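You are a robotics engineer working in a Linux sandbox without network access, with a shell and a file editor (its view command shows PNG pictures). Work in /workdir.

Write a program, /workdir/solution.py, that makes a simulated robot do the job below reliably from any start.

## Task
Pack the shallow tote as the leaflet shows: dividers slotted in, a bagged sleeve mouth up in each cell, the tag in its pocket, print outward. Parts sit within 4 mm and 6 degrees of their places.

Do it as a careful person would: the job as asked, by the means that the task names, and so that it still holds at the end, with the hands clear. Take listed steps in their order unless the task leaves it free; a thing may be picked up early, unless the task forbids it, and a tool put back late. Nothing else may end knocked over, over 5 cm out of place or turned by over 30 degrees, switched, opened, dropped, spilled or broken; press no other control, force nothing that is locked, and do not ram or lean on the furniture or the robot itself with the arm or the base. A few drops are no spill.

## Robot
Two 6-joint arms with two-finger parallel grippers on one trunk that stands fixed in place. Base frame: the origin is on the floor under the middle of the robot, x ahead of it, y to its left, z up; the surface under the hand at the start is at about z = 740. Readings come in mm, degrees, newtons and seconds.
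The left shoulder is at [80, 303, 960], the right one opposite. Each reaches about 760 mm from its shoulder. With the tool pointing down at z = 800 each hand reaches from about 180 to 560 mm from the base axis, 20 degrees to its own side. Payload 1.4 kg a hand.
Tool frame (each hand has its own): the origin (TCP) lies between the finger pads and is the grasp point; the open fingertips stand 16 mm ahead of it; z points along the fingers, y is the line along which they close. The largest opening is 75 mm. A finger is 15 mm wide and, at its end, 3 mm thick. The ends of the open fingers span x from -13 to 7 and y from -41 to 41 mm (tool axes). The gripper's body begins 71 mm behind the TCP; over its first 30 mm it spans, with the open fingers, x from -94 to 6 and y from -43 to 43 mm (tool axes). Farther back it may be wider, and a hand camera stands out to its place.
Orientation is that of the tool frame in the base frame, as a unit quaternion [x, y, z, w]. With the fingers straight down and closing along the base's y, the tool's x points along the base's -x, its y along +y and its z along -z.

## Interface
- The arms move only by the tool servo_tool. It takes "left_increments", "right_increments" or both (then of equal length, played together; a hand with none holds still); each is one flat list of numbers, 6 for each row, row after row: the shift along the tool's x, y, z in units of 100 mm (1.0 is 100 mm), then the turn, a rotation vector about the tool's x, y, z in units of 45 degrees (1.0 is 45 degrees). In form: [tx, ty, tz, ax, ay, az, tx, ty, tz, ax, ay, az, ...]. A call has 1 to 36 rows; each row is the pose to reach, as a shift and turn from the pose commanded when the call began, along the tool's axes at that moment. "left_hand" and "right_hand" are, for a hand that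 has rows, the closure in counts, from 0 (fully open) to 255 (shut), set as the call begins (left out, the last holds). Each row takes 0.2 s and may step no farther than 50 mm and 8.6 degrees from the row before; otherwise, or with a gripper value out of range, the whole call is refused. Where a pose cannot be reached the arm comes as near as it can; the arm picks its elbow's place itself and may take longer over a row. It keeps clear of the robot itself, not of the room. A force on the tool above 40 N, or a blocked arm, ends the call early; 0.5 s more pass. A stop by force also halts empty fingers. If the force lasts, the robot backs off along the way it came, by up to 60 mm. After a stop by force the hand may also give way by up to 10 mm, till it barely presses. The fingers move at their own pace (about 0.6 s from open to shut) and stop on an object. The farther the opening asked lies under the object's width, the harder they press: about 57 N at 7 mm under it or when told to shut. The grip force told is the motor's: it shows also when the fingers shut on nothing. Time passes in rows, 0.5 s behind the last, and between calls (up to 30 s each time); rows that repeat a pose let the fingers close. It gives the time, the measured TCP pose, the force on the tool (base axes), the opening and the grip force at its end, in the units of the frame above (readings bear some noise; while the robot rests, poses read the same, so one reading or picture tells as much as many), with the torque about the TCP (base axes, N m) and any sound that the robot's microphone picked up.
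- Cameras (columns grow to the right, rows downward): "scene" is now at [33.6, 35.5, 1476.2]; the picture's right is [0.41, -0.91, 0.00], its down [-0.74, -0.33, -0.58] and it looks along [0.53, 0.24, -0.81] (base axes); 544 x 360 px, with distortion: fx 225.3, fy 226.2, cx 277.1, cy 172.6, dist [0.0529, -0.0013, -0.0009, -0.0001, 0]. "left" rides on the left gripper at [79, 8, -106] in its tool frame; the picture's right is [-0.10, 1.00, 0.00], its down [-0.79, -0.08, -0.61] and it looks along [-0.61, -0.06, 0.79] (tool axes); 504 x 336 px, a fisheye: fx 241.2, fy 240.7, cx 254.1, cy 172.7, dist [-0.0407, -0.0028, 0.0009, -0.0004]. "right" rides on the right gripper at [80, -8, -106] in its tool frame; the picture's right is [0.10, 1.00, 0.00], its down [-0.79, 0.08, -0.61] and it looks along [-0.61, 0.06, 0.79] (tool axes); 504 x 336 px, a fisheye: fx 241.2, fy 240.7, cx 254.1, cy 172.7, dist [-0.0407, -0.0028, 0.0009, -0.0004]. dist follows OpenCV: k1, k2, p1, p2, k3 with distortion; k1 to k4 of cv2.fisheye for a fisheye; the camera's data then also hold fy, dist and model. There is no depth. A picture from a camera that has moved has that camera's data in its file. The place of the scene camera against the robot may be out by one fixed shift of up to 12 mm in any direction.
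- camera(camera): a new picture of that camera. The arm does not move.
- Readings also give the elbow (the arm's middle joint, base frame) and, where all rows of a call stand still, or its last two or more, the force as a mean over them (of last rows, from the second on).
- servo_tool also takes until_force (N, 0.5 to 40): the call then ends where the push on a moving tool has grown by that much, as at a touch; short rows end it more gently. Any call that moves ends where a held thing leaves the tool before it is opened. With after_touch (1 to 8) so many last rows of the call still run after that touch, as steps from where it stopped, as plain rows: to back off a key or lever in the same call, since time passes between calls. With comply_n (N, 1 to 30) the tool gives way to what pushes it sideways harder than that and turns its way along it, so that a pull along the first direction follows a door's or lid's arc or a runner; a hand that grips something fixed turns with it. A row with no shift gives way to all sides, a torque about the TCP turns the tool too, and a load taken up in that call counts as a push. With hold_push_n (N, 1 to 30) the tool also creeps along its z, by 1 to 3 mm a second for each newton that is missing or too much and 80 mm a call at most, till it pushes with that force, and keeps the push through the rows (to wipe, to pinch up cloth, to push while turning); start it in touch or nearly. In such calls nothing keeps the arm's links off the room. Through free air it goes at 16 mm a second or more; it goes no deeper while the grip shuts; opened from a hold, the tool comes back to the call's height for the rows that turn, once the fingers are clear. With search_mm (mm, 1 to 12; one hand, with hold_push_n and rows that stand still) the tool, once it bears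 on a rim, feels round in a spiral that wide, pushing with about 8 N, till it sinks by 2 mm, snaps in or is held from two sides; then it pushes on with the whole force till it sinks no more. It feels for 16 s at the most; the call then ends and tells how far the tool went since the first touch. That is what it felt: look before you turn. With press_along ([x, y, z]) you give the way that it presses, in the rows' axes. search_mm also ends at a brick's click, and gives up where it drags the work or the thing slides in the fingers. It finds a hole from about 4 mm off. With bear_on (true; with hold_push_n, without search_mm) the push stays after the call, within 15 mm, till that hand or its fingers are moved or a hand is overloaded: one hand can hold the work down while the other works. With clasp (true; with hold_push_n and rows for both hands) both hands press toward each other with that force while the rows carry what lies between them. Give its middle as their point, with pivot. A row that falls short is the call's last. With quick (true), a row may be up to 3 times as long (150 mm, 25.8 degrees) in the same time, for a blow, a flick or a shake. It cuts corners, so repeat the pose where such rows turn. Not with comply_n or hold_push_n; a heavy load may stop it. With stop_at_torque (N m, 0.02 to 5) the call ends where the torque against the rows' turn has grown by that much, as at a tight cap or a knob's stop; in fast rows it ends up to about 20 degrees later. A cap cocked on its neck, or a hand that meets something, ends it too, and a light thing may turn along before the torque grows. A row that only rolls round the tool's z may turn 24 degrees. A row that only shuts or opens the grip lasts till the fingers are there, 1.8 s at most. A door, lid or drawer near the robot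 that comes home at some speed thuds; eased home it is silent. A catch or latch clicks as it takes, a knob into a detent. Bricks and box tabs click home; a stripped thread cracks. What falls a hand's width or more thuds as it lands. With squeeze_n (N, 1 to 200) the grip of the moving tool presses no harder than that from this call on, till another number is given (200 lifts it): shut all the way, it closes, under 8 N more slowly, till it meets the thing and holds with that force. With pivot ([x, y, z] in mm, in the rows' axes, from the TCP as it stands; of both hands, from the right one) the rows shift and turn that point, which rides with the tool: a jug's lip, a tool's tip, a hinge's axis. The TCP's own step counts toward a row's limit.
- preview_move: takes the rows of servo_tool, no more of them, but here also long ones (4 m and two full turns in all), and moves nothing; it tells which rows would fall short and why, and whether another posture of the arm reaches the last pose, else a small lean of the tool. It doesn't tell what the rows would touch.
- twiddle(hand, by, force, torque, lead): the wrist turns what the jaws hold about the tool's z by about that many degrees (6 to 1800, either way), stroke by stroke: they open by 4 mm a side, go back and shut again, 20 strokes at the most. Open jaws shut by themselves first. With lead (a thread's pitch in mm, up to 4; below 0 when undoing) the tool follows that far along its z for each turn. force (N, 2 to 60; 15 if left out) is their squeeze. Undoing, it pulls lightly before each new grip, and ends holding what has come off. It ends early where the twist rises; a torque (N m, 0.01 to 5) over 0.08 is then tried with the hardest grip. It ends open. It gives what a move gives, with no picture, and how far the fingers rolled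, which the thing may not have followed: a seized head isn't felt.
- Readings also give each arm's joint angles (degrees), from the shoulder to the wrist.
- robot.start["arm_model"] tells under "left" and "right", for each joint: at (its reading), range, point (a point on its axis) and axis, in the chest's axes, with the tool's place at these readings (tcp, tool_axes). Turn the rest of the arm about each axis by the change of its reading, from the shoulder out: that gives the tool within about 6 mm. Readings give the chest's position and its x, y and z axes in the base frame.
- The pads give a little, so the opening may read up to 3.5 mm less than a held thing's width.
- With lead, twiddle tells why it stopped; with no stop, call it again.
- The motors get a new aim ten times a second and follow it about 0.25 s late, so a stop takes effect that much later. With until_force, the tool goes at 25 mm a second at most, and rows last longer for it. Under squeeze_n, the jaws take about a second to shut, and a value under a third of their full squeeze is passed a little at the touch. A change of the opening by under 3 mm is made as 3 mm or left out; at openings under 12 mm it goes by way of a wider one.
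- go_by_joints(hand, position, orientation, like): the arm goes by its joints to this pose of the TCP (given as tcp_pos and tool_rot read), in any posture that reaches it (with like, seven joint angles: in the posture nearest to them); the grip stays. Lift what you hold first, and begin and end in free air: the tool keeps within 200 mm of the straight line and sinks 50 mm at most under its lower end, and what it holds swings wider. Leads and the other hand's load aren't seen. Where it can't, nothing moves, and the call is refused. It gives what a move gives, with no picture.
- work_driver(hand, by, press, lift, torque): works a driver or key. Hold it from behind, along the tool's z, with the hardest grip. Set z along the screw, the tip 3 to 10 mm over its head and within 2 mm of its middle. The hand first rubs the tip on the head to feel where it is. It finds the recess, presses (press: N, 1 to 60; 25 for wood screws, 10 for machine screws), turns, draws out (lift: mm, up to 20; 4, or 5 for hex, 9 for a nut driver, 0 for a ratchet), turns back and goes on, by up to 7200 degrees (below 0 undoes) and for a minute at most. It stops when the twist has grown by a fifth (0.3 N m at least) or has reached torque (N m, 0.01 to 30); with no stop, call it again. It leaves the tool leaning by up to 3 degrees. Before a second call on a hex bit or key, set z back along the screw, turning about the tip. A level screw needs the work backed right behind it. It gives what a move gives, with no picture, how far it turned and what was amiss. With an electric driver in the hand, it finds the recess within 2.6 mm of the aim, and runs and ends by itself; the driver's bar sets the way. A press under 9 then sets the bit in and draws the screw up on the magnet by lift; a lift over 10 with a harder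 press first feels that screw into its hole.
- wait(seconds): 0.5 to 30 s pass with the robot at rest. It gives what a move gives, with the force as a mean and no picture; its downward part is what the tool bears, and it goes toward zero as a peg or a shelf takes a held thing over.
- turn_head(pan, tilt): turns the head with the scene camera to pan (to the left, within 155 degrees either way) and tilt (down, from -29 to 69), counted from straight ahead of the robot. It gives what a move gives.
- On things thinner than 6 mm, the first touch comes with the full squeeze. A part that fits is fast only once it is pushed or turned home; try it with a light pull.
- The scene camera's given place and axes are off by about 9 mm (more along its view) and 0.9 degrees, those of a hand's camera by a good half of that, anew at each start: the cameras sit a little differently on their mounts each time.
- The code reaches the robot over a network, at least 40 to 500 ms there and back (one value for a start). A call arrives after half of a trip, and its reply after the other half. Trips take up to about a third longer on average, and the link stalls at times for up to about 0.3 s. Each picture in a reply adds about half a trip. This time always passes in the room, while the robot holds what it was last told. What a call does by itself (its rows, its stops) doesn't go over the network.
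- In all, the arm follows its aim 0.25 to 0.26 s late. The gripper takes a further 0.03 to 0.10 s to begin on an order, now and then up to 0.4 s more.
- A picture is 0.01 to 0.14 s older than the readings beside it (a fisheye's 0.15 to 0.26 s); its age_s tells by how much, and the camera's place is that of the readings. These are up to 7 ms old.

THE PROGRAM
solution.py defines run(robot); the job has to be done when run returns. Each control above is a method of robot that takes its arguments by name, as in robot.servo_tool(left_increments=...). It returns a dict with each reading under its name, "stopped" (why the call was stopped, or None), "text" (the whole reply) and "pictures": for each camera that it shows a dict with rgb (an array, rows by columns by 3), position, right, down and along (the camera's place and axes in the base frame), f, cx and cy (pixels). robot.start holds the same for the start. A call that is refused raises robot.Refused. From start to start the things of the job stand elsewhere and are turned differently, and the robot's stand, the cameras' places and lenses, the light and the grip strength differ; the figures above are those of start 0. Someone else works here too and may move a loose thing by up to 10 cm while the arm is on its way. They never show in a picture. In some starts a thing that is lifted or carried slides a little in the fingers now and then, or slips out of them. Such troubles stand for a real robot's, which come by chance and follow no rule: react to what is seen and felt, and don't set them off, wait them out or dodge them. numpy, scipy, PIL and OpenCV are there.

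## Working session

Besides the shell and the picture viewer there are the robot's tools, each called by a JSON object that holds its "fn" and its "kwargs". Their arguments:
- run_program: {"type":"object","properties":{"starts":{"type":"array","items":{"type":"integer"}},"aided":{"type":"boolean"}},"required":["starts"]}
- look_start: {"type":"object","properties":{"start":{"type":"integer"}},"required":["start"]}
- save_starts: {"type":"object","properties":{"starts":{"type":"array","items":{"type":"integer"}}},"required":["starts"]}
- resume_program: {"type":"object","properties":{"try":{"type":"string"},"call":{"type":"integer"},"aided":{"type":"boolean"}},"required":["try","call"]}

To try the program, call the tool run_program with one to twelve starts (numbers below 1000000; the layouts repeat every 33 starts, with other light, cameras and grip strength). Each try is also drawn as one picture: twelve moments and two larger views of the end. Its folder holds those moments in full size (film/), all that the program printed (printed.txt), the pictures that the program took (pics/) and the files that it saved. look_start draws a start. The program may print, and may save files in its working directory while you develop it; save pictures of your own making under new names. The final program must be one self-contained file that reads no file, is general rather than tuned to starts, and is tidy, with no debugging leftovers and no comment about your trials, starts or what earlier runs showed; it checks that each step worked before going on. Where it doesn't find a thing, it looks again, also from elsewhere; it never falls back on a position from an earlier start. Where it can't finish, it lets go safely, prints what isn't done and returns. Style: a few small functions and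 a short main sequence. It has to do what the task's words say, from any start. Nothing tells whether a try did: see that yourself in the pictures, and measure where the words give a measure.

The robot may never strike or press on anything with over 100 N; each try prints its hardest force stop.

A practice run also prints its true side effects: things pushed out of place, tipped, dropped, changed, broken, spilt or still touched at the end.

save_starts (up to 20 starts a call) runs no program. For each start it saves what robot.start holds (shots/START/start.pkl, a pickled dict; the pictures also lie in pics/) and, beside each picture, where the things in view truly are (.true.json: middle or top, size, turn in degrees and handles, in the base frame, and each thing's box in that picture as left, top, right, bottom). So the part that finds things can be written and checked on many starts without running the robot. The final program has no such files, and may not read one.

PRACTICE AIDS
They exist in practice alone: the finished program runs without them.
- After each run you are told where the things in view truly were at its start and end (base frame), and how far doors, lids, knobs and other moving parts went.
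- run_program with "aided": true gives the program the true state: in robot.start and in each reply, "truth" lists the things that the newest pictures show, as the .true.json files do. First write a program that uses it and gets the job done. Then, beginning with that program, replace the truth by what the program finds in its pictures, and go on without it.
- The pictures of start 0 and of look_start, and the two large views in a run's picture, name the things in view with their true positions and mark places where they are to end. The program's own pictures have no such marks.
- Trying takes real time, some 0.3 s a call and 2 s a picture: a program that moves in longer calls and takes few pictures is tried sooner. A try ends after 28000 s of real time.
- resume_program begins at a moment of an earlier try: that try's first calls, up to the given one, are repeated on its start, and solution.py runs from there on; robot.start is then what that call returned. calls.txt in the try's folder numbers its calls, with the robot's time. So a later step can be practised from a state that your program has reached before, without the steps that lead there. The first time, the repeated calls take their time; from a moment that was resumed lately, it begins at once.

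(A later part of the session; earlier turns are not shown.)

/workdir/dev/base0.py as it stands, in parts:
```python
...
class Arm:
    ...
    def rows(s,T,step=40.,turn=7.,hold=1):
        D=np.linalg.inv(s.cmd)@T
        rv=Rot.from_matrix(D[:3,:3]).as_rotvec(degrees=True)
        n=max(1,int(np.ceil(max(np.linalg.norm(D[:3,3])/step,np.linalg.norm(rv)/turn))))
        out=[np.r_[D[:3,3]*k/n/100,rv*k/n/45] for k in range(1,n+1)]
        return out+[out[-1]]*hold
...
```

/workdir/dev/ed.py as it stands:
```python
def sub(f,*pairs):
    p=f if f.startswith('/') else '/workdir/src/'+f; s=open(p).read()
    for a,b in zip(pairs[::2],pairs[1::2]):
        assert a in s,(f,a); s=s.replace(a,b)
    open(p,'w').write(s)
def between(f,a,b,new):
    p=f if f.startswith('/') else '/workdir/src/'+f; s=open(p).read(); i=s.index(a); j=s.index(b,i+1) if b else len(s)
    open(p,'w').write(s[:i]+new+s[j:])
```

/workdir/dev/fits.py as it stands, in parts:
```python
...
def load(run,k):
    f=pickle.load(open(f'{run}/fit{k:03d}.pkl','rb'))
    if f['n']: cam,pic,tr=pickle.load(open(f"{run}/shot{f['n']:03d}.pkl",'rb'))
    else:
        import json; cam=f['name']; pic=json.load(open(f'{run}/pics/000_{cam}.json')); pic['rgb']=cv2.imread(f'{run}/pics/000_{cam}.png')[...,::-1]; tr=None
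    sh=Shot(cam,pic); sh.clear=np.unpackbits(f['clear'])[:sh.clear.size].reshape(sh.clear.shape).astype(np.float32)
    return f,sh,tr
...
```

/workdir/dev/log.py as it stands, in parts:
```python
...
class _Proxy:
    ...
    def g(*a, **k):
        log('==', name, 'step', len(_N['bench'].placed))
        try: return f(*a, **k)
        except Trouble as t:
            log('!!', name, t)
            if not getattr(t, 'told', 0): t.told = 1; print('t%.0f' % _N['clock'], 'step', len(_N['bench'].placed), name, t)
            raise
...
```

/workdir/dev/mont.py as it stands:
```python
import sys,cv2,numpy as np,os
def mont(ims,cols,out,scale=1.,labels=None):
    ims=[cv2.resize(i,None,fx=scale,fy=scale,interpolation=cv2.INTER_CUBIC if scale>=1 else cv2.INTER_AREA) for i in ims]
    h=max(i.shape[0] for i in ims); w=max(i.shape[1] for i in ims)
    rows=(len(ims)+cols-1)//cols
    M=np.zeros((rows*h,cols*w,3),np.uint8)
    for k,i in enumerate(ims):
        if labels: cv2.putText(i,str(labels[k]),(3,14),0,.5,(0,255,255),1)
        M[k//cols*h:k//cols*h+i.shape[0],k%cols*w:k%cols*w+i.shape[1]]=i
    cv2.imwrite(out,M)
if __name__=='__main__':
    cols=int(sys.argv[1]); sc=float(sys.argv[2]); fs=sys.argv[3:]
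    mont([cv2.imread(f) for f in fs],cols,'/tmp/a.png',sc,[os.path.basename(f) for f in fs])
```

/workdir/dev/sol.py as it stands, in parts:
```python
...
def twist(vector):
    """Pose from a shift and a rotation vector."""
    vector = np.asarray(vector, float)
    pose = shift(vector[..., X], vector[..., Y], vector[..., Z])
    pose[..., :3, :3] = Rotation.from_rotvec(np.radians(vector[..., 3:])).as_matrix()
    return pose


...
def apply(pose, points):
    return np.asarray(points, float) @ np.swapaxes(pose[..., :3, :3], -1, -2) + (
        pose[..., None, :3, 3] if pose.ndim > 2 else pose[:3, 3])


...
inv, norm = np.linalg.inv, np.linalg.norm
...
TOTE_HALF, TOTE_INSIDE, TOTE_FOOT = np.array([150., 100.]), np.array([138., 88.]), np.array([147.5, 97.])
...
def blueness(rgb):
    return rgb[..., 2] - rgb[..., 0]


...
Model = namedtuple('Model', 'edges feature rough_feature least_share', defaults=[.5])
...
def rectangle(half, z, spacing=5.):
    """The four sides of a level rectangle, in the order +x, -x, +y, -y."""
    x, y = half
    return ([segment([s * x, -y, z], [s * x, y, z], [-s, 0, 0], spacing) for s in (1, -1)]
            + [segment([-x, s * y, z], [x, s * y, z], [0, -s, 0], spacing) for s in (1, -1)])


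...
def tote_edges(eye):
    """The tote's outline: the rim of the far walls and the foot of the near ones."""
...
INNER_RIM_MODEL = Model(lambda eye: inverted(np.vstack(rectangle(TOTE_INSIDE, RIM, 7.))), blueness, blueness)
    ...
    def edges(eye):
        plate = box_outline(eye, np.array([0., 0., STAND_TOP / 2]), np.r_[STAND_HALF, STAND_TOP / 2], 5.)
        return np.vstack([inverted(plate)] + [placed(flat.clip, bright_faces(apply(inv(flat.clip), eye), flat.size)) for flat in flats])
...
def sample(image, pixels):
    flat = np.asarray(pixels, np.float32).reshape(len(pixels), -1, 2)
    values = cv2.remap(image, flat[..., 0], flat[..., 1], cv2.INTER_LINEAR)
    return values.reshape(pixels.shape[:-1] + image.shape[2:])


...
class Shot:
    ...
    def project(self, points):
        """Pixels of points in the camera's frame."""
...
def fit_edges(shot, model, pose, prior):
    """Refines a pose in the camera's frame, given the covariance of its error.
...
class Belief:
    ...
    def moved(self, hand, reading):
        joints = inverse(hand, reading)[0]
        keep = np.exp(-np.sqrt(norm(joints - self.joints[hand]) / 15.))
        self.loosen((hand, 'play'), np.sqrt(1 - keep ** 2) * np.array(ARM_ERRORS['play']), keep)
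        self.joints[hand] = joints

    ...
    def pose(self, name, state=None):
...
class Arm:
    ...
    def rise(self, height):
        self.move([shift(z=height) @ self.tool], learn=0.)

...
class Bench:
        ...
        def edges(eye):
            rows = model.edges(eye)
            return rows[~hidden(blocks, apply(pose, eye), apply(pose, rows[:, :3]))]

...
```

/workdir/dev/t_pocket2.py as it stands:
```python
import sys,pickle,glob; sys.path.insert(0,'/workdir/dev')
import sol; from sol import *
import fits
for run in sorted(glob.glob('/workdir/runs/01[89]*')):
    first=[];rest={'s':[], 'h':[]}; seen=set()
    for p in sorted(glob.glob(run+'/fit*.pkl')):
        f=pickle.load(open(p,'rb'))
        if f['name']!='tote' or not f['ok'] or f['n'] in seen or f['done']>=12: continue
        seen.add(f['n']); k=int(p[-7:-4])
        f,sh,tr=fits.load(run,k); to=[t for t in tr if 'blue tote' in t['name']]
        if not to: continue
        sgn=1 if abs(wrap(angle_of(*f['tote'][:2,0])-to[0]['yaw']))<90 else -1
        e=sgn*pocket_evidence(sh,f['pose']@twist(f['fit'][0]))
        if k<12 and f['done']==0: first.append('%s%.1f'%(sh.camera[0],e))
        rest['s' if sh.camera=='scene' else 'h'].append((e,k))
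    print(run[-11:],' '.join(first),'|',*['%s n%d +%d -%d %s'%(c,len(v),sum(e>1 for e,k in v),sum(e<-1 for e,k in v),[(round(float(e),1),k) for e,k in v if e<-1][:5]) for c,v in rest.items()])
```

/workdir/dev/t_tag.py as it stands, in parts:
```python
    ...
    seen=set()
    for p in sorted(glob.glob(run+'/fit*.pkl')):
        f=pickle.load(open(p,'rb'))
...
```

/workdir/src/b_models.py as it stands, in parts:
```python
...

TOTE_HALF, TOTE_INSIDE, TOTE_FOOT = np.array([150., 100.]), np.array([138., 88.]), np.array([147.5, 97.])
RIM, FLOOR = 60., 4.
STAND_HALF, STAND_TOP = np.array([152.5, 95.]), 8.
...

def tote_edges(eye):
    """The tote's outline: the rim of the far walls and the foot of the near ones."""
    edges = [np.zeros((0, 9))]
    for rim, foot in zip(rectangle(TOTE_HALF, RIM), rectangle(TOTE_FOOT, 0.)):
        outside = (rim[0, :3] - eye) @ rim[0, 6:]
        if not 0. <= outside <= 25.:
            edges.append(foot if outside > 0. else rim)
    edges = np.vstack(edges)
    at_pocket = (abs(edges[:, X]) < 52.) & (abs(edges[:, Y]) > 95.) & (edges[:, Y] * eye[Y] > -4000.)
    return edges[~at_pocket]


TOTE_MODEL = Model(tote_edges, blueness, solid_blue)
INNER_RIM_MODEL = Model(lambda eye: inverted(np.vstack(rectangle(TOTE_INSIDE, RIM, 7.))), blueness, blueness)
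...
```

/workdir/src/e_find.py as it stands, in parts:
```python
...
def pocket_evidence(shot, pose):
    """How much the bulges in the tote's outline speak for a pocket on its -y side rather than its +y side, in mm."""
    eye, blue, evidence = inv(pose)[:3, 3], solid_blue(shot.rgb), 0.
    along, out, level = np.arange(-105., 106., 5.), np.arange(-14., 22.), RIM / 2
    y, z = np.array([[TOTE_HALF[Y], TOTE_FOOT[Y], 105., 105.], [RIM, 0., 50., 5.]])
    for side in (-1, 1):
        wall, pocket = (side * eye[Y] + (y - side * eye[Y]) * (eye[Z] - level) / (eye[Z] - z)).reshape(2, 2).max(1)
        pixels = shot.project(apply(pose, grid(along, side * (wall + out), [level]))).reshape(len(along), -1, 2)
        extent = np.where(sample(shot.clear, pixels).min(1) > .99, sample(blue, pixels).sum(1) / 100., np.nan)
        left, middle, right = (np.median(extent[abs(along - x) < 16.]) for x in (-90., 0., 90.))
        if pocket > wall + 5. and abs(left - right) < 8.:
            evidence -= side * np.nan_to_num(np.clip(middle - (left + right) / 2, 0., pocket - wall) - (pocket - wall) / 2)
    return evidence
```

```bash
cd /workdir; python dev/rel2.py '0[12][189]*' 100 >/dev/null; python - <<'E'
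import numpy as np
np.set_printoptions(precision=1,suppress=True,linewidth=200)
r=np.load('/tmp/rel.npy')
# nmv, lean, tilt, before(3), moved(3), meas(3), miss(3), rise(3)
for lo,hi in ((-30,-5),(-5,6),(6,13),(13,21),(21,35)):
    for conv in (1,0):
        m=(r[:,1]>=lo)&(r[:,1]<hi)&((r[:,0]<8)==conv)
        if m.sum(): print(lo,hi,'conv' if conv else 'last',m.sum(),'true after',(r[m,3:5]+r[m,6:8]).mean(0),(r[m,3:5]+r[m,6:8]).std(0),'meas',r[m,9:11].mean(0),r[m,9:11].std(0),'miss',r[m,12:15].mean(0),r[m,12:15].std(0))
E
awk '/take_sleeve step 4/{f=1} f' runs/021_start40/log.txt | grep -v "tote ok" | head -64 | cut -c1-170
```

```text
-5 6 conv 16 true after [ 0.5 -0. ] [0.7 0.6] meas [-0.  -0.3] [0.8 0.5] miss [0.1 0.  1.3] [0.8 0.7 0.3]
-5 6 last 13 true after [0.3 0.2] [1.3 1.8] meas [ 0. -0.] [1.5 1.5] miss [ 0.1 -0.3  1.6] [0.8 0.7 0.5]
6 13 conv 5 true after [ 0.5 -0. ] [1.  0.4] meas [0.1 0.1] [0.8 0.4] miss [0.6 0.1 1.3] [0.9 0.4 0.4]
6 13 last 3 true after [-0.2  0.2] [1.  1.8] meas [-0.1 -0.2] [1.1 1.1] miss [ 1.4 -0.   2.2] [1.3 0.2 1.4]
13 21 conv 3 true after [ 1.5 -0.5] [0.2 0.3] meas [1.1 0.2] [0.3 0.5] miss [-0.   0.1  2. ] [0.4 1.  0.2]
13 21 last 5 true after [ 0.3 -1.2] [1.9 1.3] meas [ 0.2 -1.2] [1.4 0.8] miss [-0.7 -0.3  1.9] [1.  0.7 1. ]
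21 35 conv 33 true after [-1.4  0.5] [1.5 1. ] meas [-0.8  0. ] [1.2 0.7] miss [-0.5  0.   1.3] [0.5 0.7 0.5]
21 35 last 18 true after [-1.3 -0.3] [1.9 2. ] meas [-0.9 -0.3] [1.6 1.7] miss [-0.5 -0.   1.1] [0.9 0.9 0.4]
[118 t191] == take_sleeve step 4
[119 t193] grip left 70.0 69.8
[120 t197] mv l 14 [616 212 832] miss [-1.3 -0.5 -1.9] [0.3 0.1 0.2] room 11 w 69.8 
[121 t197] f141 l part ok W(13) 129 0.75/0.72 [-25.7 -18.7 -1.1 0.5 -0.3 0] m2.5 at [587.1 201 769.8] err [-7 13 0] tilt 0/1
[122 t200] mv l 7 [587 201 794] miss [-1.5 -1.3 -1.9] [0.1 0.4 -0.1] room 28 w 69.8 
[123 t200] f142 l part ok 129 0.75/0.64 [-1.4 -2.3 0.1 0 -0.2 -0.1] m1.7 at [586.3 199.8 769.7] err [-8 12 0] tilt 0/1
[124 t202] mv l 3 [586 200 772] miss [-0.9 1 3.1] [0.1 0 -0.1] room 57 w 69.8 
[125 t203] mv l 1 [586 200 772] miss [-0.6 -0.3 1.3] [-0.2 0 0.1] room 59 w 69.8 
[126 t205] grip left 0.0 47.2
[126 t205] == set_in_cell step 4
[127 t209] mv l 13 [523 67 844] miss [-3.4 2.7 -7.1] [0.7 1 -0.5] room 33 w 47.2 
[128 t209] f145 l part ok 73 0.57/0.51 [-1 0 -0.8 0 -1.4 0] m1.1 seat [-5.6 -3.1 60.6 -0.9 -0.3 0.3] err [-2 -3 1] tilt 1/1
[129 t212] mv l 8 [522 66 784] miss [-0.3 -0.7 -2.4] [0.3 0.3 -0.3] room 42 w 47.2 
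[130 t212] f147 l tote FAIL 33 0.47/0.00 [0 -0.2 -0.1 0 0.1 0] m0.8 [477.3 -37.9 269.6]
[130 t212] f148 l part ok 26 0.47/0.43 [0.1 0 0.1 0 -0.1 0] m0.2 seat [-1.5 -1.3 5.3 -0.5 0.4 0.3] err [-4 -3 0] tilt 2/1
[131 t214] mv l 3 [522 66 775] miss [2.5 -1 0.6] [-0.3 -0.2 0.3] room 49 w 47.2 
[132 t214] f150 l tote FAIL 29 0.43/0.10 [0 0 -0.1 0 0 0] m0.6 [477.3 -38.1 269.6]
[133 t216] mv l 4 [522 66 775] miss [-1 0.2 0.8] [0 0 -0.1] room 49 w 47.2 
[134 t216] f152 l tote FAIL 26 0.40/0.00 [-0.1 0 -0.1 0 0 0] m0.5 [477.3 -38.3 269.6]
[135 t218] mv l 4 [522 66 775] miss [-1.7 0.6 1.2] [0.1 0 0.2] room 49 w 47.2 
[136 t218] f154 l tote FAIL 28 0.44/0.05 [0 -0.1 -0.1 0 0 0] m0.5 [477.3 -38.4 269.7]
[137 t220] mv l 4 [522 65 775] miss [0.7 -2.1 0.7] [-0.2 -0.3 0.4] room 49 w 47.2 
[138 t220] f156 l tote FAIL 29 0.43/0.10 [-0.1 0 -0.1 0 0 0] m0.5 [477.3 -38.6 269.6]
[139 t223] mv l 4 [522 65 775] miss [-0.9 -0.7 0.7] [0.3 0 -0.1] room 49 w 47.2 
[140 t224] grip left 58.0 58.1
[141 t226] mv l 7 [523 63 831] miss [2.1 -3 -1.1] [-0.2 -0.7 0.3] room 39 w 58.1 c
[141 t226] == check_seated step 4
[142 t226] f159 l part ok 67 0.62/0.59 [2.5 -2.5 0.2 0 0 0] m1.2 seat [2.5 -2.4 0.2 0 0 0] err [-2 -2 0] tilt 0/0
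[142 t226] !! check_seated the sleeve is not in the middle of its seat
[142 t226] !! set_in_cell the sleeve is not in the middle of its seat
[142 t226] == recover step 4
[142 t226] == survey step 4
[143 t233] mv r 26 [135 -580 990] miss [0.2 1.4 -0.4] [0 0.1 0.1] room 48 w 14.0 
[144 t240] mv l 31 [135 580 990] miss [-0.4 1.5 -6] [0.4 0 -0.1] room 28 w 58.1 
[146 t242] f161 s stand ok 225 0.83/0.77 [-3.9 0.2 1.1 -0.2 0 -0.3] m0.7 [438 -350.7 345]
[146 t242] == take_sleeve step 4
[147 t243] grip left 57.0 58.1
[148 t250] mv l 30 [521 63 836] miss [0.1 -1.6 -0.4] [-0.1 -0.1 -0.2] room 33 w 58.1 
[149 t250] f164 l part ok 83 0.66/0.54 [-0.4 -0.7 -0.2 0.1 0 0] m0.2 seat [2.7 -2.4 0 0.1 0 -0.3] err [-2 -2 0] tilt 0/0
[150 t253] mv l 5 [520 64 798] miss [1.4 -1.7 2.9] [-0.2 -0.1 -0.1] room 47 w 58.1 
[151 t253] f165 l part ok 56 0.58/0.50 [0 -0.4 -0.1 0.1 0 0] m0.4 seat [2.7 -2.4 0 0.2 0 -0.3] err [-2 -2 0] tilt 0/0
[152 t255] mv l 4 [520 64 776] miss [1.1 -0.6 2] [-0.3 -0.2 -0.1] room 54 w 58.1 
[153 t257] grip left 0.0 47.2
[153 t257] == set_in_cell step 4
[154 t259] mv l 5 [522 66 845] miss [-3.8 0.9 -4.9] [0.6 0.6 -0.2] room 34 w 47.2 
[155 t259] f168 l part ok 67 0.53/0.46 [-0.5 0.2 -0.6 0.1 -0.8 0] m0.8 seat [-1.3 -5.9 62.8 -0.8 -0.2 -0.3] err [-2 -3 0] tilt 1/1
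[156 t262] mv l 8 [522 65 785] miss [-0.5 0.6 -1.8] [0.6 0.4 -0.1] room 44 w 47.2 
[157 t262] f170 l tote FAIL 40 0.47/0.00 [-0.1 -0.2 -0.2 0 0.1 0] m0.9 [476.4 -36.9 269.7]
[157 t262] f171 l part ok 25 0.46/0.40 [0.1 0 0.1 0 -0.1 0] m0.2 seat [-2.7 -1.3 6.1 -0.6 0.3 0.1] err [-4 -2 0] tilt 1/1
[158 t264] mv l 3 [522 65 777] miss [0.4 1 0.4] [-0.3 -0.1 0.2] room 52 w 47.2 
[159 t264] f173 l tote FAIL 33 0.47/0.05 [-0.1 -0.1 -0.2 0 0.1 0] m0.8 [476.4 -37.2 269.7]
[160 t266] mv l 4 [522 65 777] miss [-0.8 -1.2 0.4] [0 0 0] room 52 w 47.2 
[162 t268] mv l 4 [522 65 777] miss [0.7 0.2 0.7] [-0.2 -0.2 0] room 52 w 47.2 
[163 t268] f177 l tote FAIL 34 0.47/0.00 [0 -0.2 -0.2 0 0.1 0] m0.8 [476.6 -37.4 269.7]
[164 t271] mv l 4 [522 65 777] miss [-0.1 -0.4 0.3] [0.2 0.1 -0.1] room 52 w 47.2 
[166 t273] mv l 4 [522 64 777] miss [0.7 -1.6 0.6] [-0.2 0 0.1] room 51 w 47.2 
[167 t274] grip left 58.0 58.1
[168 t276] mv l 7 [523 63 832] miss [1.5 -1.2 0.1] [-0.3 -0.3 0.3] room 42 w 58.1 c
[168 t276] == check_seated step 4
[169 t276] f182 l part ok 72 0.67/0.56 [2.9 -0.9 0.2 0 0 0] m1.1 seat [2.9 -0.8 0.2 0 0 0] err [-2 -3 0] tilt 0/0
[169 t276] !! check_seated the sleeve is not in the middle of its seat
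[169 t276] !! set_in_cell the sleeve is not in the middle of its seat
[169 t276] == recover step 4
[169 t276] == survey step 4Traceback (most recent call last):
  File "/workdir/dev/rel2.py", line 7, in <module>
    lines=open(run+'/log.txt').read().split('\n'); ns=sorted(int(p.split('shot')[-1][:-4]) for p in glob.glob(run+'/shot*.pkl'))
          ~~~~^^^^^^^^^^^^^^^^
FileNotFoundError: [Errno 2] No such file or directory: '/workdir/runs/011_start9/log.txt'
```

```bash
cd /workdir; grep " f14[3-9] \| f15[0-8] " runs/021_start40/log.txt | cut -c1-150; python dev/fits.py 021_start40 2 1.8 143+144+145 146+147+148 155+156 157+158+159
```

```text
[128 t209] f143 l tote ok 125 0.98/0.98 [2.7 -0.8 0.5 0 -0.2 0] m1.7 [477.4 -37.7 269.6]
[128 t209] f144 l tote ok 80 0.79/0.69 [-0.2 -0.2 -0.1 0 0 0] m1.2 [477.2 -37.5 269.7]
[128 t209] f145 l part ok 73 0.57/0.51 [-1 0 -0.8 0 -1.4 0] m1.1 seat [-5.6 -3.1 60.6 -0.9 -0.3 0.3] err [-2 -3 1] tilt 1/1
[130 t212] f146 l tote ok 74 0.96/0.92 [2.8 -0.4 0.4 0.1 -0.1 -0.1] m2.2 [477.3 -37.9 269.6]
[130 t212] f147 l tote FAIL 33 0.47/0.00 [0 -0.2 -0.1 0 0.1 0] m0.8 [477.3 -37.9 269.6]
[130 t212] f148 l part ok 26 0.47/0.43 [0.1 0 0.1 0 -0.1 0] m0.2 seat [-1.5 -1.3 5.3 -0.5 0.4 0.3] err [-4 -3 0] tilt 2/1
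[132 t214] f149 l tote ok 71 0.93/0.92 [2.5 -0.9 -0.1 0 -0.1 -0.2] m2.2 [477.3 -38.1 269.6]
[132 t214] f150 l tote FAIL 29 0.43/0.10 [0 0 -0.1 0 0 0] m0.6 [477.3 -38.1 269.6]
[134 t216] f151 l tote ok 67 0.94/0.94 [1.1 -0.5 -0.1 0 -0.1 -0.1] m1.1 [477.3 -38.3 269.6]
[134 t216] f152 l tote FAIL 26 0.40/0.00 [-0.1 0 -0.1 0 0 0] m0.5 [477.3 -38.3 269.6]
[136 t218] f153 l tote ok 65 0.93/0.91 [1.1 -0.3 0.4 0 -0.1 0] m1.0 [477.3 -38.4 269.7]
[136 t218] f154 l tote FAIL 28 0.44/0.05 [0 -0.1 -0.1 0 0 0] m0.5 [477.3 -38.4 269.7]
[138 t220] f155 l tote ok 70 0.92/0.92 [1.1 -0.4 -0.1 0 -0.1 -0.1] m1.0 [477.3 -38.6 269.6]
[138 t220] f156 l tote FAIL 29 0.43/0.10 [-0.1 0 -0.1 0 0 0] m0.5 [477.3 -38.6 269.6]
[142 t226] f157 l tote ok 114 0.94/0.87 [-1.2 -0.1 0.6 0 0 0.1] m1.2 [476.9 -38.1 269.7]
[142 t226] f158 l tote ok 85 0.81/0.74 [-0.2 -0.2 0 0 0 0] m1.0 [476.8 -37.9 269.7]
```

View /tmp/a.png

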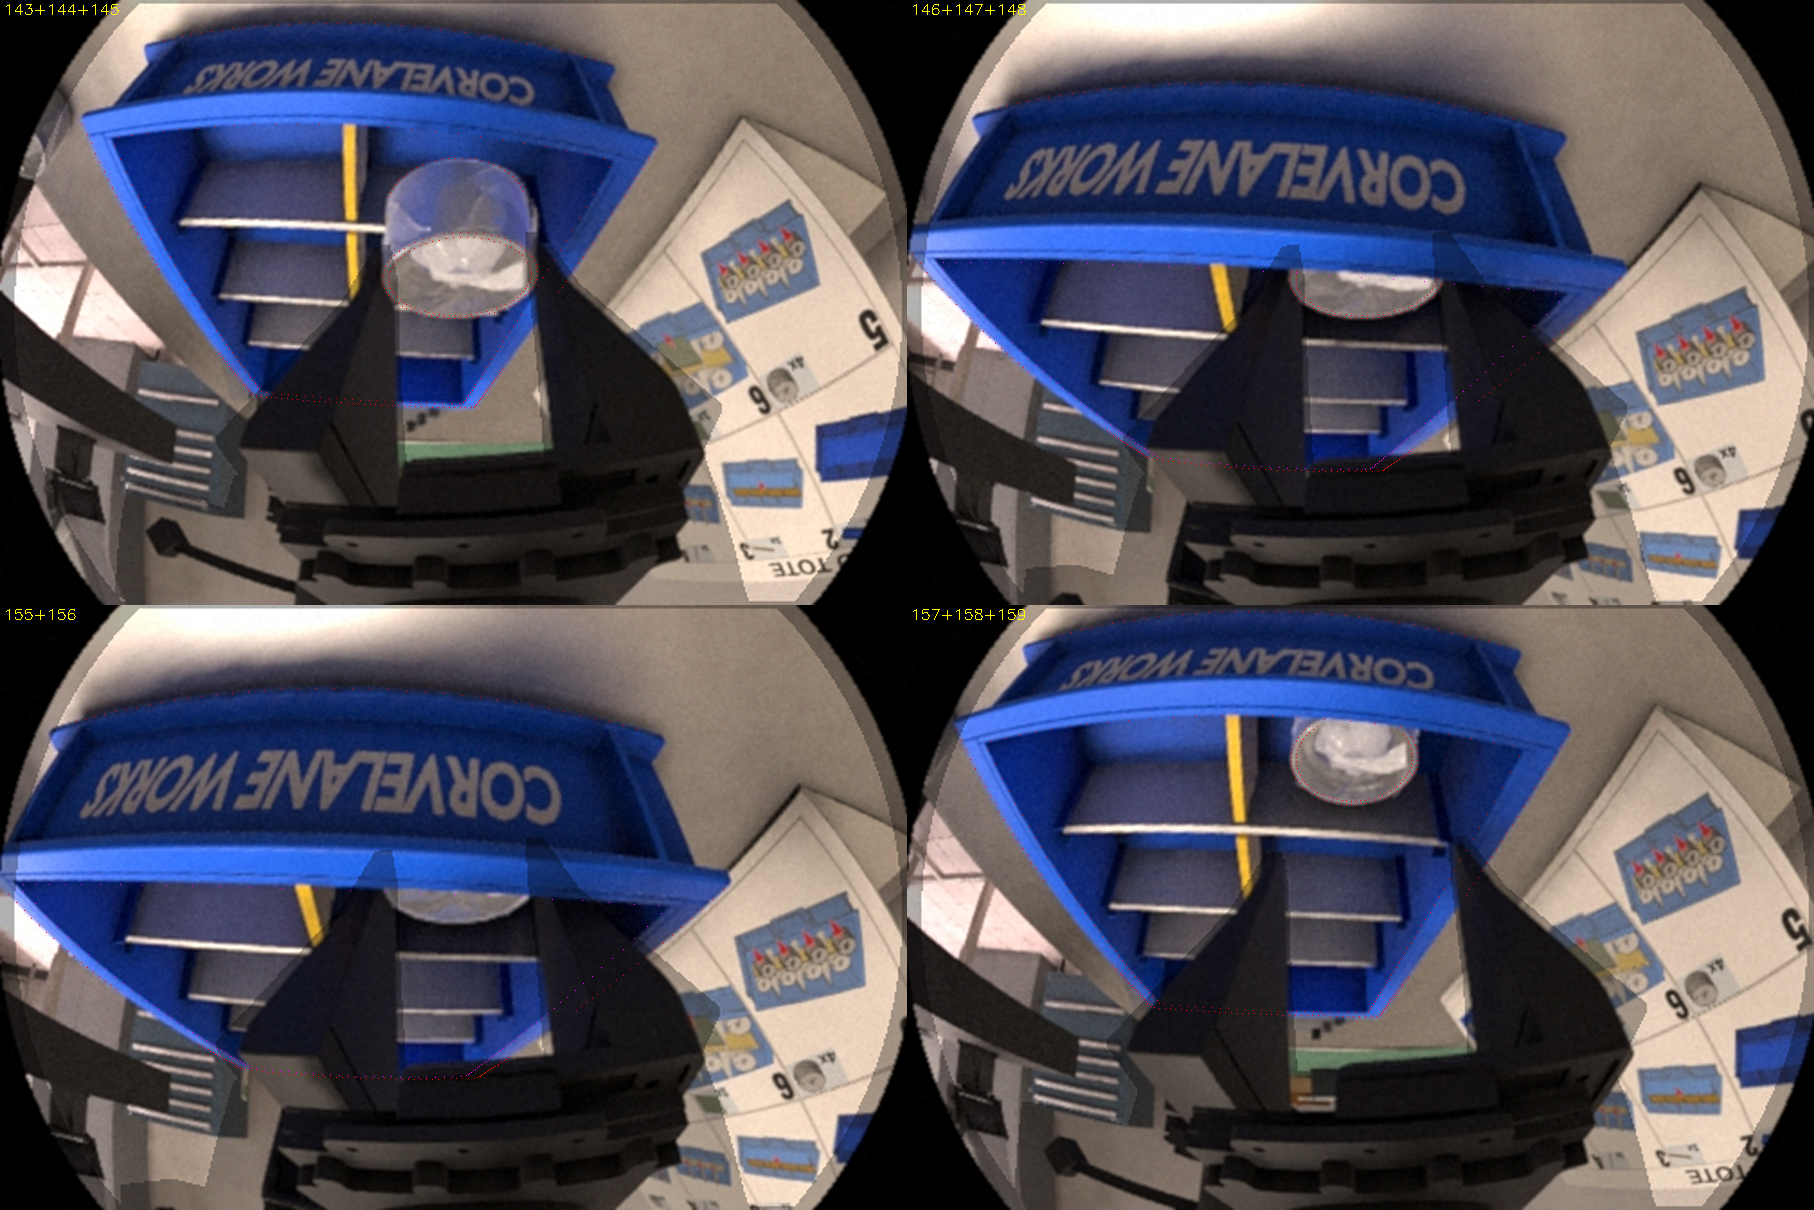

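```bash
cd /workdir; cat > dev/t_foot.py <<'E'
"""where the foot edge is found, with the pose fixed by the rim edges alone"""
import sys,pickle,glob; sys.path.insert(0,'/workdir/dev')
import sol; from sol import *
import fits
np.set_printoptions(precision=1,suppress=True,linewidth=220)
def rims(eye):
    e=tote_edges(eye); return np.vstack([e[e[:,2]>1],INNER_RIM_MODEL.edges(eye)])
M=Model(rims,blueness,blueness); rows=[]
for run in sorted(glob.glob('/workdir/runs/021*')):
    seen=set(); n=0
    for p in sorted(glob.glob(run+'/fit*.pkl')):
        f=pickle.load(open(p,'rb'))
        if f['name']!='tote' or not f['ok'] or f['n'] in seen: continue
        seen.add(f['n']); pose=f['pose']@twist(f['fit'][0]); eye=inv(pose)[:3,3]
        if eye[2]>400 or not (abs(eye[0])>180 or abs(eye[1])>130): continue
        f,sh,_=fits.load(run,int(p[-7:-4]))
        fit=fit_edges(sh,M,pose,np.diag(np.repeat([2.,.3],3)**2))
        if fit.share<.7 or fit.even_share<.6: continue
        P=pose@twist(fit.offset); eye=inv(P)[:3,3]
        for ax,foot in zip((0,0,1,1),rectangle(TOTE_FOOT,0.)):
            outside=(foot[0,:3]-eye)@foot[0,6:]
            if outside<30: continue
            if ax==1: foot=foot[abs(foot[:,0])>55]
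            ds=np.arange(-6,6.1,.5); px=sh.project(apply(P,(foot[None,:,:3]-ds[:,None,None]*foot[None,:,6:]).reshape(-1,3))).reshape(len(ds),-1,2)
            ok=sample(sh.clear,px).min(0)>.99
            if ok.sum()<12: continue
            rgb=np.median(sample(sh.rgb,px)[:,ok],1); prof=blueness(rgb); g=prof[:-2]-prof[2:]
            rat=(blueness(rgb)/(rgb[:,2]+10)); gr=rat[:-2]-rat[2:]
            rows.append([int(run[-2:]),ax,outside,eye[2],ds[1:-1][g.argmax()],ds[1:-1][gr.argmax()],fit.offset[ax]*np.sign(eye[ax]),*prof[::2]])
r=np.array(rows); np.save('/tmp/foot.npy',r)
for run in np.unique(r[:,0]):
  for ax in (0,1):
    for lo,hi in ((.15,.35),(.35,.6),(.6,2)):
        t=r[:,2]/r[:,3]; m=(r[:,0]==run)&(r[:,1]==ax)&(t>=lo)&(t<hi)
        if m.sum()>2: print(int(run),'xy'[ax],lo,m.sum(),'peak %.1f ratio-peak %.1f rimshift %.1f'%tuple(np.median(r[m,4:7],0)),np.median(r[m,7:],0).round().astype(int))
E
python dev/t_foot.py
```

```text
34 y 0.15 4 peak 1.5 ratio-peak 1.5 rimshift -1.2 [76 78 81 83 85 85 79 62 39 17  7  3  2]
34 y 0.35 3 peak -0.5 ratio-peak 0.0 rimshift 0.6 [91 89 83 75 66 54 41 29 21 14 11  9  9]
36 x 0.15 6 peak 0.5 ratio-peak 0.8 rimshift -0.4 [64 65 68 69 70 67 51 21  2  0 -2 -3 -3]
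36 x 0.6 8 peak -2.5 ratio-peak -2.2 rimshift 2.2 [70 68 62 48 32 17 14 12 13 13 12 10 10]
36 y 0.15 9 peak 1.0 ratio-peak 2.0 rimshift -0.4 [103 107 110 116 113 108  95  73  46  23   9   2  -1]
36 y 0.35 13 peak -0.5 ratio-peak 0.5 rimshift 0.1 [103 105 101  95  86  78  57  31  12   5   4   4   4]
37 x 0.15 10 peak 0.5 ratio-peak 0.5 rimshift -0.5 [52 54 56 57 57 53 42 27 13  4  2  0  0]
37 x 0.35 17 peak -1.0 ratio-peak -0.5 rimshift 1.0 [53 55 56 54 46 32 19 12  9  7  7  6  6]
37 x 0.6 26 peak -2.5 ratio-peak -2.0 rimshift 2.6 [60 58 51 40 27 19 16 16 17 18 17 16 15]
37 y 0.35 16 peak -0.8 ratio-peak 0.5 rimshift 0.5 [106 108 108 104  93  70  43  21   8   6   6   5   4]
40 x 0.35 26 peak -1.5 ratio-peak -0.8 rimshift 1.6 [86 86 83 75 59 33 15  7 -2 -4 -4 -5 -5]
40 x 0.6 9 peak -1.5 ratio-peak -1.0 rimshift 1.7 [84 84 80 69 49 27 14 10 10 13 12 12  9]
40 y 0.15 9 peak 1.0 ratio-peak 1.5 rimshift -0.7 [105 110 111 113 111 102  81  54  25   3  -4  -7  -7]
40 y 0.35 4 peak -0.5 ratio-peak 0.0 rimshift 0.4 [106 104 101  96  84  66  43  18   4  -1  -3  -4  -4]
41 x 0.15 3 peak 1.5 ratio-peak 1.5 rimshift -1.1 [63 65 66 68 69 67 55 42 22  7  2  1  0]
41 x 0.35 6 peak -0.5 ratio-peak 0.0 rimshift 0.6 [71 73 75 72 65 49 30 16  9  9  8  7  7]
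41 x 0.6 6 peak -2.0 ratio-peak -1.5 rimshift 2.1 [76 77 72 59 42 27 18 16 16 17 18 19 18]
41 y 0.15 13 peak 1.0 ratio-peak 1.5 rimshift -0.3 [ 96  98 100 104 106 101  83  55  29  19  13   9   8]
41 y 0.35 5 peak -0.5 ratio-peak 0.0 rimshift 0.6 [ 97  99 100  97  90  71  40  23  19  16  16  15  16]
44 x 0.15 6 peak 0.5 ratio-peak 1.0 rimshift -0.3 [69 71 72 73 73 67 50 26  8  2  0  0 -1]
44 x 0.35 8 peak -1.0 ratio-peak -0.2 rimshift 1.0 [71 72 74 71 61 43 21 10  6  4  4  3  5]
44 x 0.6 13 peak -2.5 ratio-peak -1.5 rimshift 2.3 [77 74 64 50 32 19 15 14 14 14 14 13 12]
44 y 0.15 12 peak 1.2 ratio-peak 1.8 rimshift -0.5 [130 135 139 144 143 134 112  85  56  30  14   6   3]
44 y 0.35 6 peak -0.2 ratio-peak 0.5 rimshift 0.3 [115 121 122 119 109  85  52  26  17  11  11   9   9]
45 x 0.15 5 peak 0.5 ratio-peak 0.5 rimshift -0.1 [73 75 77 78 79 75 53 29  9 -3 -3 -4 -6]
45 x 0.35 11 peak -1.0 ratio-peak -0.5 rimshift 1.1 [77 78 80 74 63 41 17  5  1 -1 -1 -1 -2]
45 x 0.6 18 peak -2.5 ratio-peak -2.0 rimshift 2.6 [80 78 67 50 30 16 12 12 11 10  8  8  7]
45 y 0.15 8 peak 1.0 ratio-peak 1.8 rimshift -0.6 [131 135 139 142 141 131 109  75  42  21  12   9   9]
45 y 0.35 16 peak -0.2 ratio-peak 0.5 rimshift 0.5 [104 106 109 108  97  75  48  25  16  13  14  14  13]
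45 y 0.6 4 peak -1.2 ratio-peak -1.2 rimshift 1.4 [77 78 74 64 52 36 22 16 12 12 11 10  9]
48 x 0.35 3 peak -0.5 ratio-peak 0.0 rimshift 0.3 [56 57 57 55 50 41 26 13  5  4 -1 -2 -2]
48 x 0.6 5 peak -2.0 ratio-peak -2.0 rimshift 1.6 [49 46 41 34 26 19 14 10  6  4  4  2  2]
49 x 0.15 7 peak 1.0 ratio-peak 1.0 rimshift -0.6 [ 74  77  76  77  77  72  52  25   4  -4  -8  -9 -10]
49 x 0.35 18 peak -1.0 ratio-peak 0.0 rimshift 0.5 [81 81 81 78 67 51 30 12  2 -1 -2 -2 -3]
49 x 0.6 16 peak -2.0 ratio-peak -1.0 rimshift 2.0 [82 81 74 59 41 23 11  8  7  6  4  4  3]
49 y 0.15 8 peak 0.5 ratio-peak 1.0 rimshift -0.8 [108 111 115 118 118 110  91  62  38  20  12  12  10]
49 y 0.35 11 peak -0.5 ratio-peak 0.0 rimshift 0.5 [ 95  99 101 100  93  70  42  22  16  13  11  11  12]
50 x 0.15 6 peak 0.2 ratio-peak 0.8 rimshift -0.4 [73 75 77 79 80 75 57 27 12  8  7  7  8]
50 x 0.35 3 peak -1.0 ratio-peak 0.0 rimshift 0.8 [83 85 86 86 77 60 36 21 17 17 18 19 19]
50 x 0.6 4 peak -1.0 ratio-peak -1.2 rimshift 1.5 [73 71 67 59 46 33 26 24 23 22 22 22 22]
50 y 0.15 8 peak 0.8 ratio-peak 1.0 rimshift -0.7 [108 112 117 120 120 111  89  56  31  16  13  11  11]
50 y 0.35 12 peak -0.8 ratio-peak 0.0 rimshift 0.8 [121 123 123 113  95  70  47  29  19  17  18  20  22]
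```

```bash
cd /workdir; cp -r src /tmp/src_v4; cat > /tmp/e.py <<'E'
import sys; sys.path.insert(0,'/workdir/dev')
from ed import *
between('b_models.py','def tote_edges','TOTE_MODEL =','''def tote_edges(eye):
    """The tote's outline: the rim of the far walls and the foot of the near ones."""
    sides = zip(rectangle(TOTE_HALF, RIM), rectangle(TOTE_HALF - .5, FOOT))
    edges = np.vstack([foot if (rim[0, :3] - eye) @ rim[0, 6:] > 2. else rim for rim, foot in sides])
    at_pocket = (abs(edges[:, X]) < 52.) & (abs(edges[:, Y]) > 95.) & (edges[:, Y] * eye[Y] > -4000.)
    return edges[~at_pocket]


''')
sub('b_models.py','TOTE_HALF, TOTE_INSIDE, TOTE_FOOT =','TOTE_HALF, TOTE_INSIDE, TOTE_WALL =','RIM, FLOOR = 60., 4.','RIM, FLOOR, FOOT = 60., 4., 5.')
sub('f_bench.py','TOTE_FOOT','TOTE_WALL')
sub('e_find.py','np.array([[TOTE_HALF[Y], TOTE_FOOT[Y], 105., 105.], [RIM, 0., 50., 5.]])','np.array([[TOTE_HALF[Y], TOTE_HALF[Y], 105., 106.], [RIM, FOOT, 50., FOOT]])')
sub('/workdir/dev/t_foot.py','rectangle(TOTE_FOOT,0.)','rectangle(TOTE_HALF-.5,FOOT)','e[e[:,2]>1]','e[e[:,2]>30]','((.15,.35),','((.02,.15),(.15,.35),','outside<30','outside<5','abs(eye[0])>180 or abs(eye[1])>130','abs(eye[0])>155 or abs(eye[1])>105')
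E
python /tmp/e.py; python dev/build.py -; python dev/t_foot.py | cut -c1-32 | sort -k2,3 -s | awk '{k=$2" "$3; a[k]=a[k]" "$6} END{for(k in a) print k":"a[k]}' | sort; sed -i "s#'/workdir/runs/01\[89\]\*'#'/workdir/runs/0[12][189]*'#" dev/t_pocket2.py; python dev/t_pocket2.py 2>&1 | cut -c1-150
```

```text
x 0.15: 0.0 0.0 0.0 0.2 -0.2 -0.5 0.0 0.0 0.0
x 0.35: -0.5 -0.5 -0.5 -0.5 -0.5 -0.5 -0.5 -0.5
x 0.6: -0.8 -0.5 -0.5 -1.0 -0.5 -0.5 -0.5 -0.8 0.2
y 0.02: 0.0 0.0 -0.5
y 0.15: 0.2 -0.5 -0.5 -0.5 -0.5 -0.5 -0.5 -0.5 -0.5
y 0.35: -1.5 -0.5 -0.5 -1.0 -0.5 -0.5 -0.5 -0.8
y 0.6: -0.5
/011_start9  | s n0 +0 -0 [] h n0 +0 -0 []
018_start14 s2.6 r2.6 r0.0 r0.0 | s n18 +10 -0 [] h n112 +2 -0 []
/018_start2 s2.9 r2.6 r0.0 r0.0 | s n13 +4 -0 [] h n124 +1 -0 []
/018_start6 s2.9 l2.6 l0.0 l0.0 | s n12 +5 -0 [] h n113 +1 -0 []
/018_start9 s2.9 r2.6 l2.6 r0.0 | s n12 +9 -0 [] h n107 +14 -0 []
019_start38 s2.9 r2.7 r0.0 r0.0 | s n15 +6 -0 [] h n79 +8 -0 []
019_start43 s2.9 l2.6 l0.0 | s n16 +10 -0 [] h n110 +1 -0 []
019_start46 s2.6 l2.5 r0.0 r0.0 | s n10 +4 -0 [] h n110 +9 -0 []
019_start52 s2.6 l-0.0 l2.7 s2.9 | s n19 +13 -0 [] h n80 +1 -0 []
019_start53 s0.0 r1.8 r0.0 r0.0 | s n10 +0 -0 [] h n83 +4 -0 []
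019_start55 s2.9 l2.6 r2.6 l0.0 | s n19 +12 -0 [] h n90 +3 -0 []
019_start57 s2.9 r2.6 l2.6 r-0.0 | s n12 +6 -0 [] h n97 +6 -0 []
019_start64 s2.7 l2.6 s2.8 | s n17 +9 -0 [] h n98 +1 -0 []
021_start34 s2.9 l-0.0 r2.6 r0.0 | s n9 +3 -0 [] h n40 +8 -0 []
021_start36 s2.9 l2.6 l0.0 l0.0 | s n12 +3 -0 [] h n109 +1 -0 []
021_start37 s2.9 l2.7 l0.0 l0.0 | s n13 +7 -0 [] h n127 +2 -0 []
021_start40 s2.9 r2.7 r0.0 r0.0 | s n20 +13 -0 [] h n120 +1 -0 []
021_start41 s2.9 l2.6 r0.0 r0.0 | s n11 +5 -0 [] h n98 +1 -0 []
021_start44 s2.9 l2.6 l0.0 r0.0 | s n9 +2 -0 [] h n110 +2 -0 []
021_start45 s-0.0 l2.6 r2.3 r0.0 | s n12 +2 -0 [] h n127 +6 -0 []
021_start48 s2.9 r2.8 r0.0 r0.0 | s n11 +6 -0 [] h n100 +9 -0 []
021_start49 s0.0 r2.6 l2.7 r0.0 | s n12 +2 -0 [] h n121 +6 -0 []
021_start50 s2.9 l2.6 r0.0 r0.0 | s n7 +2 -0 [] h n93 +1 -0 []
```

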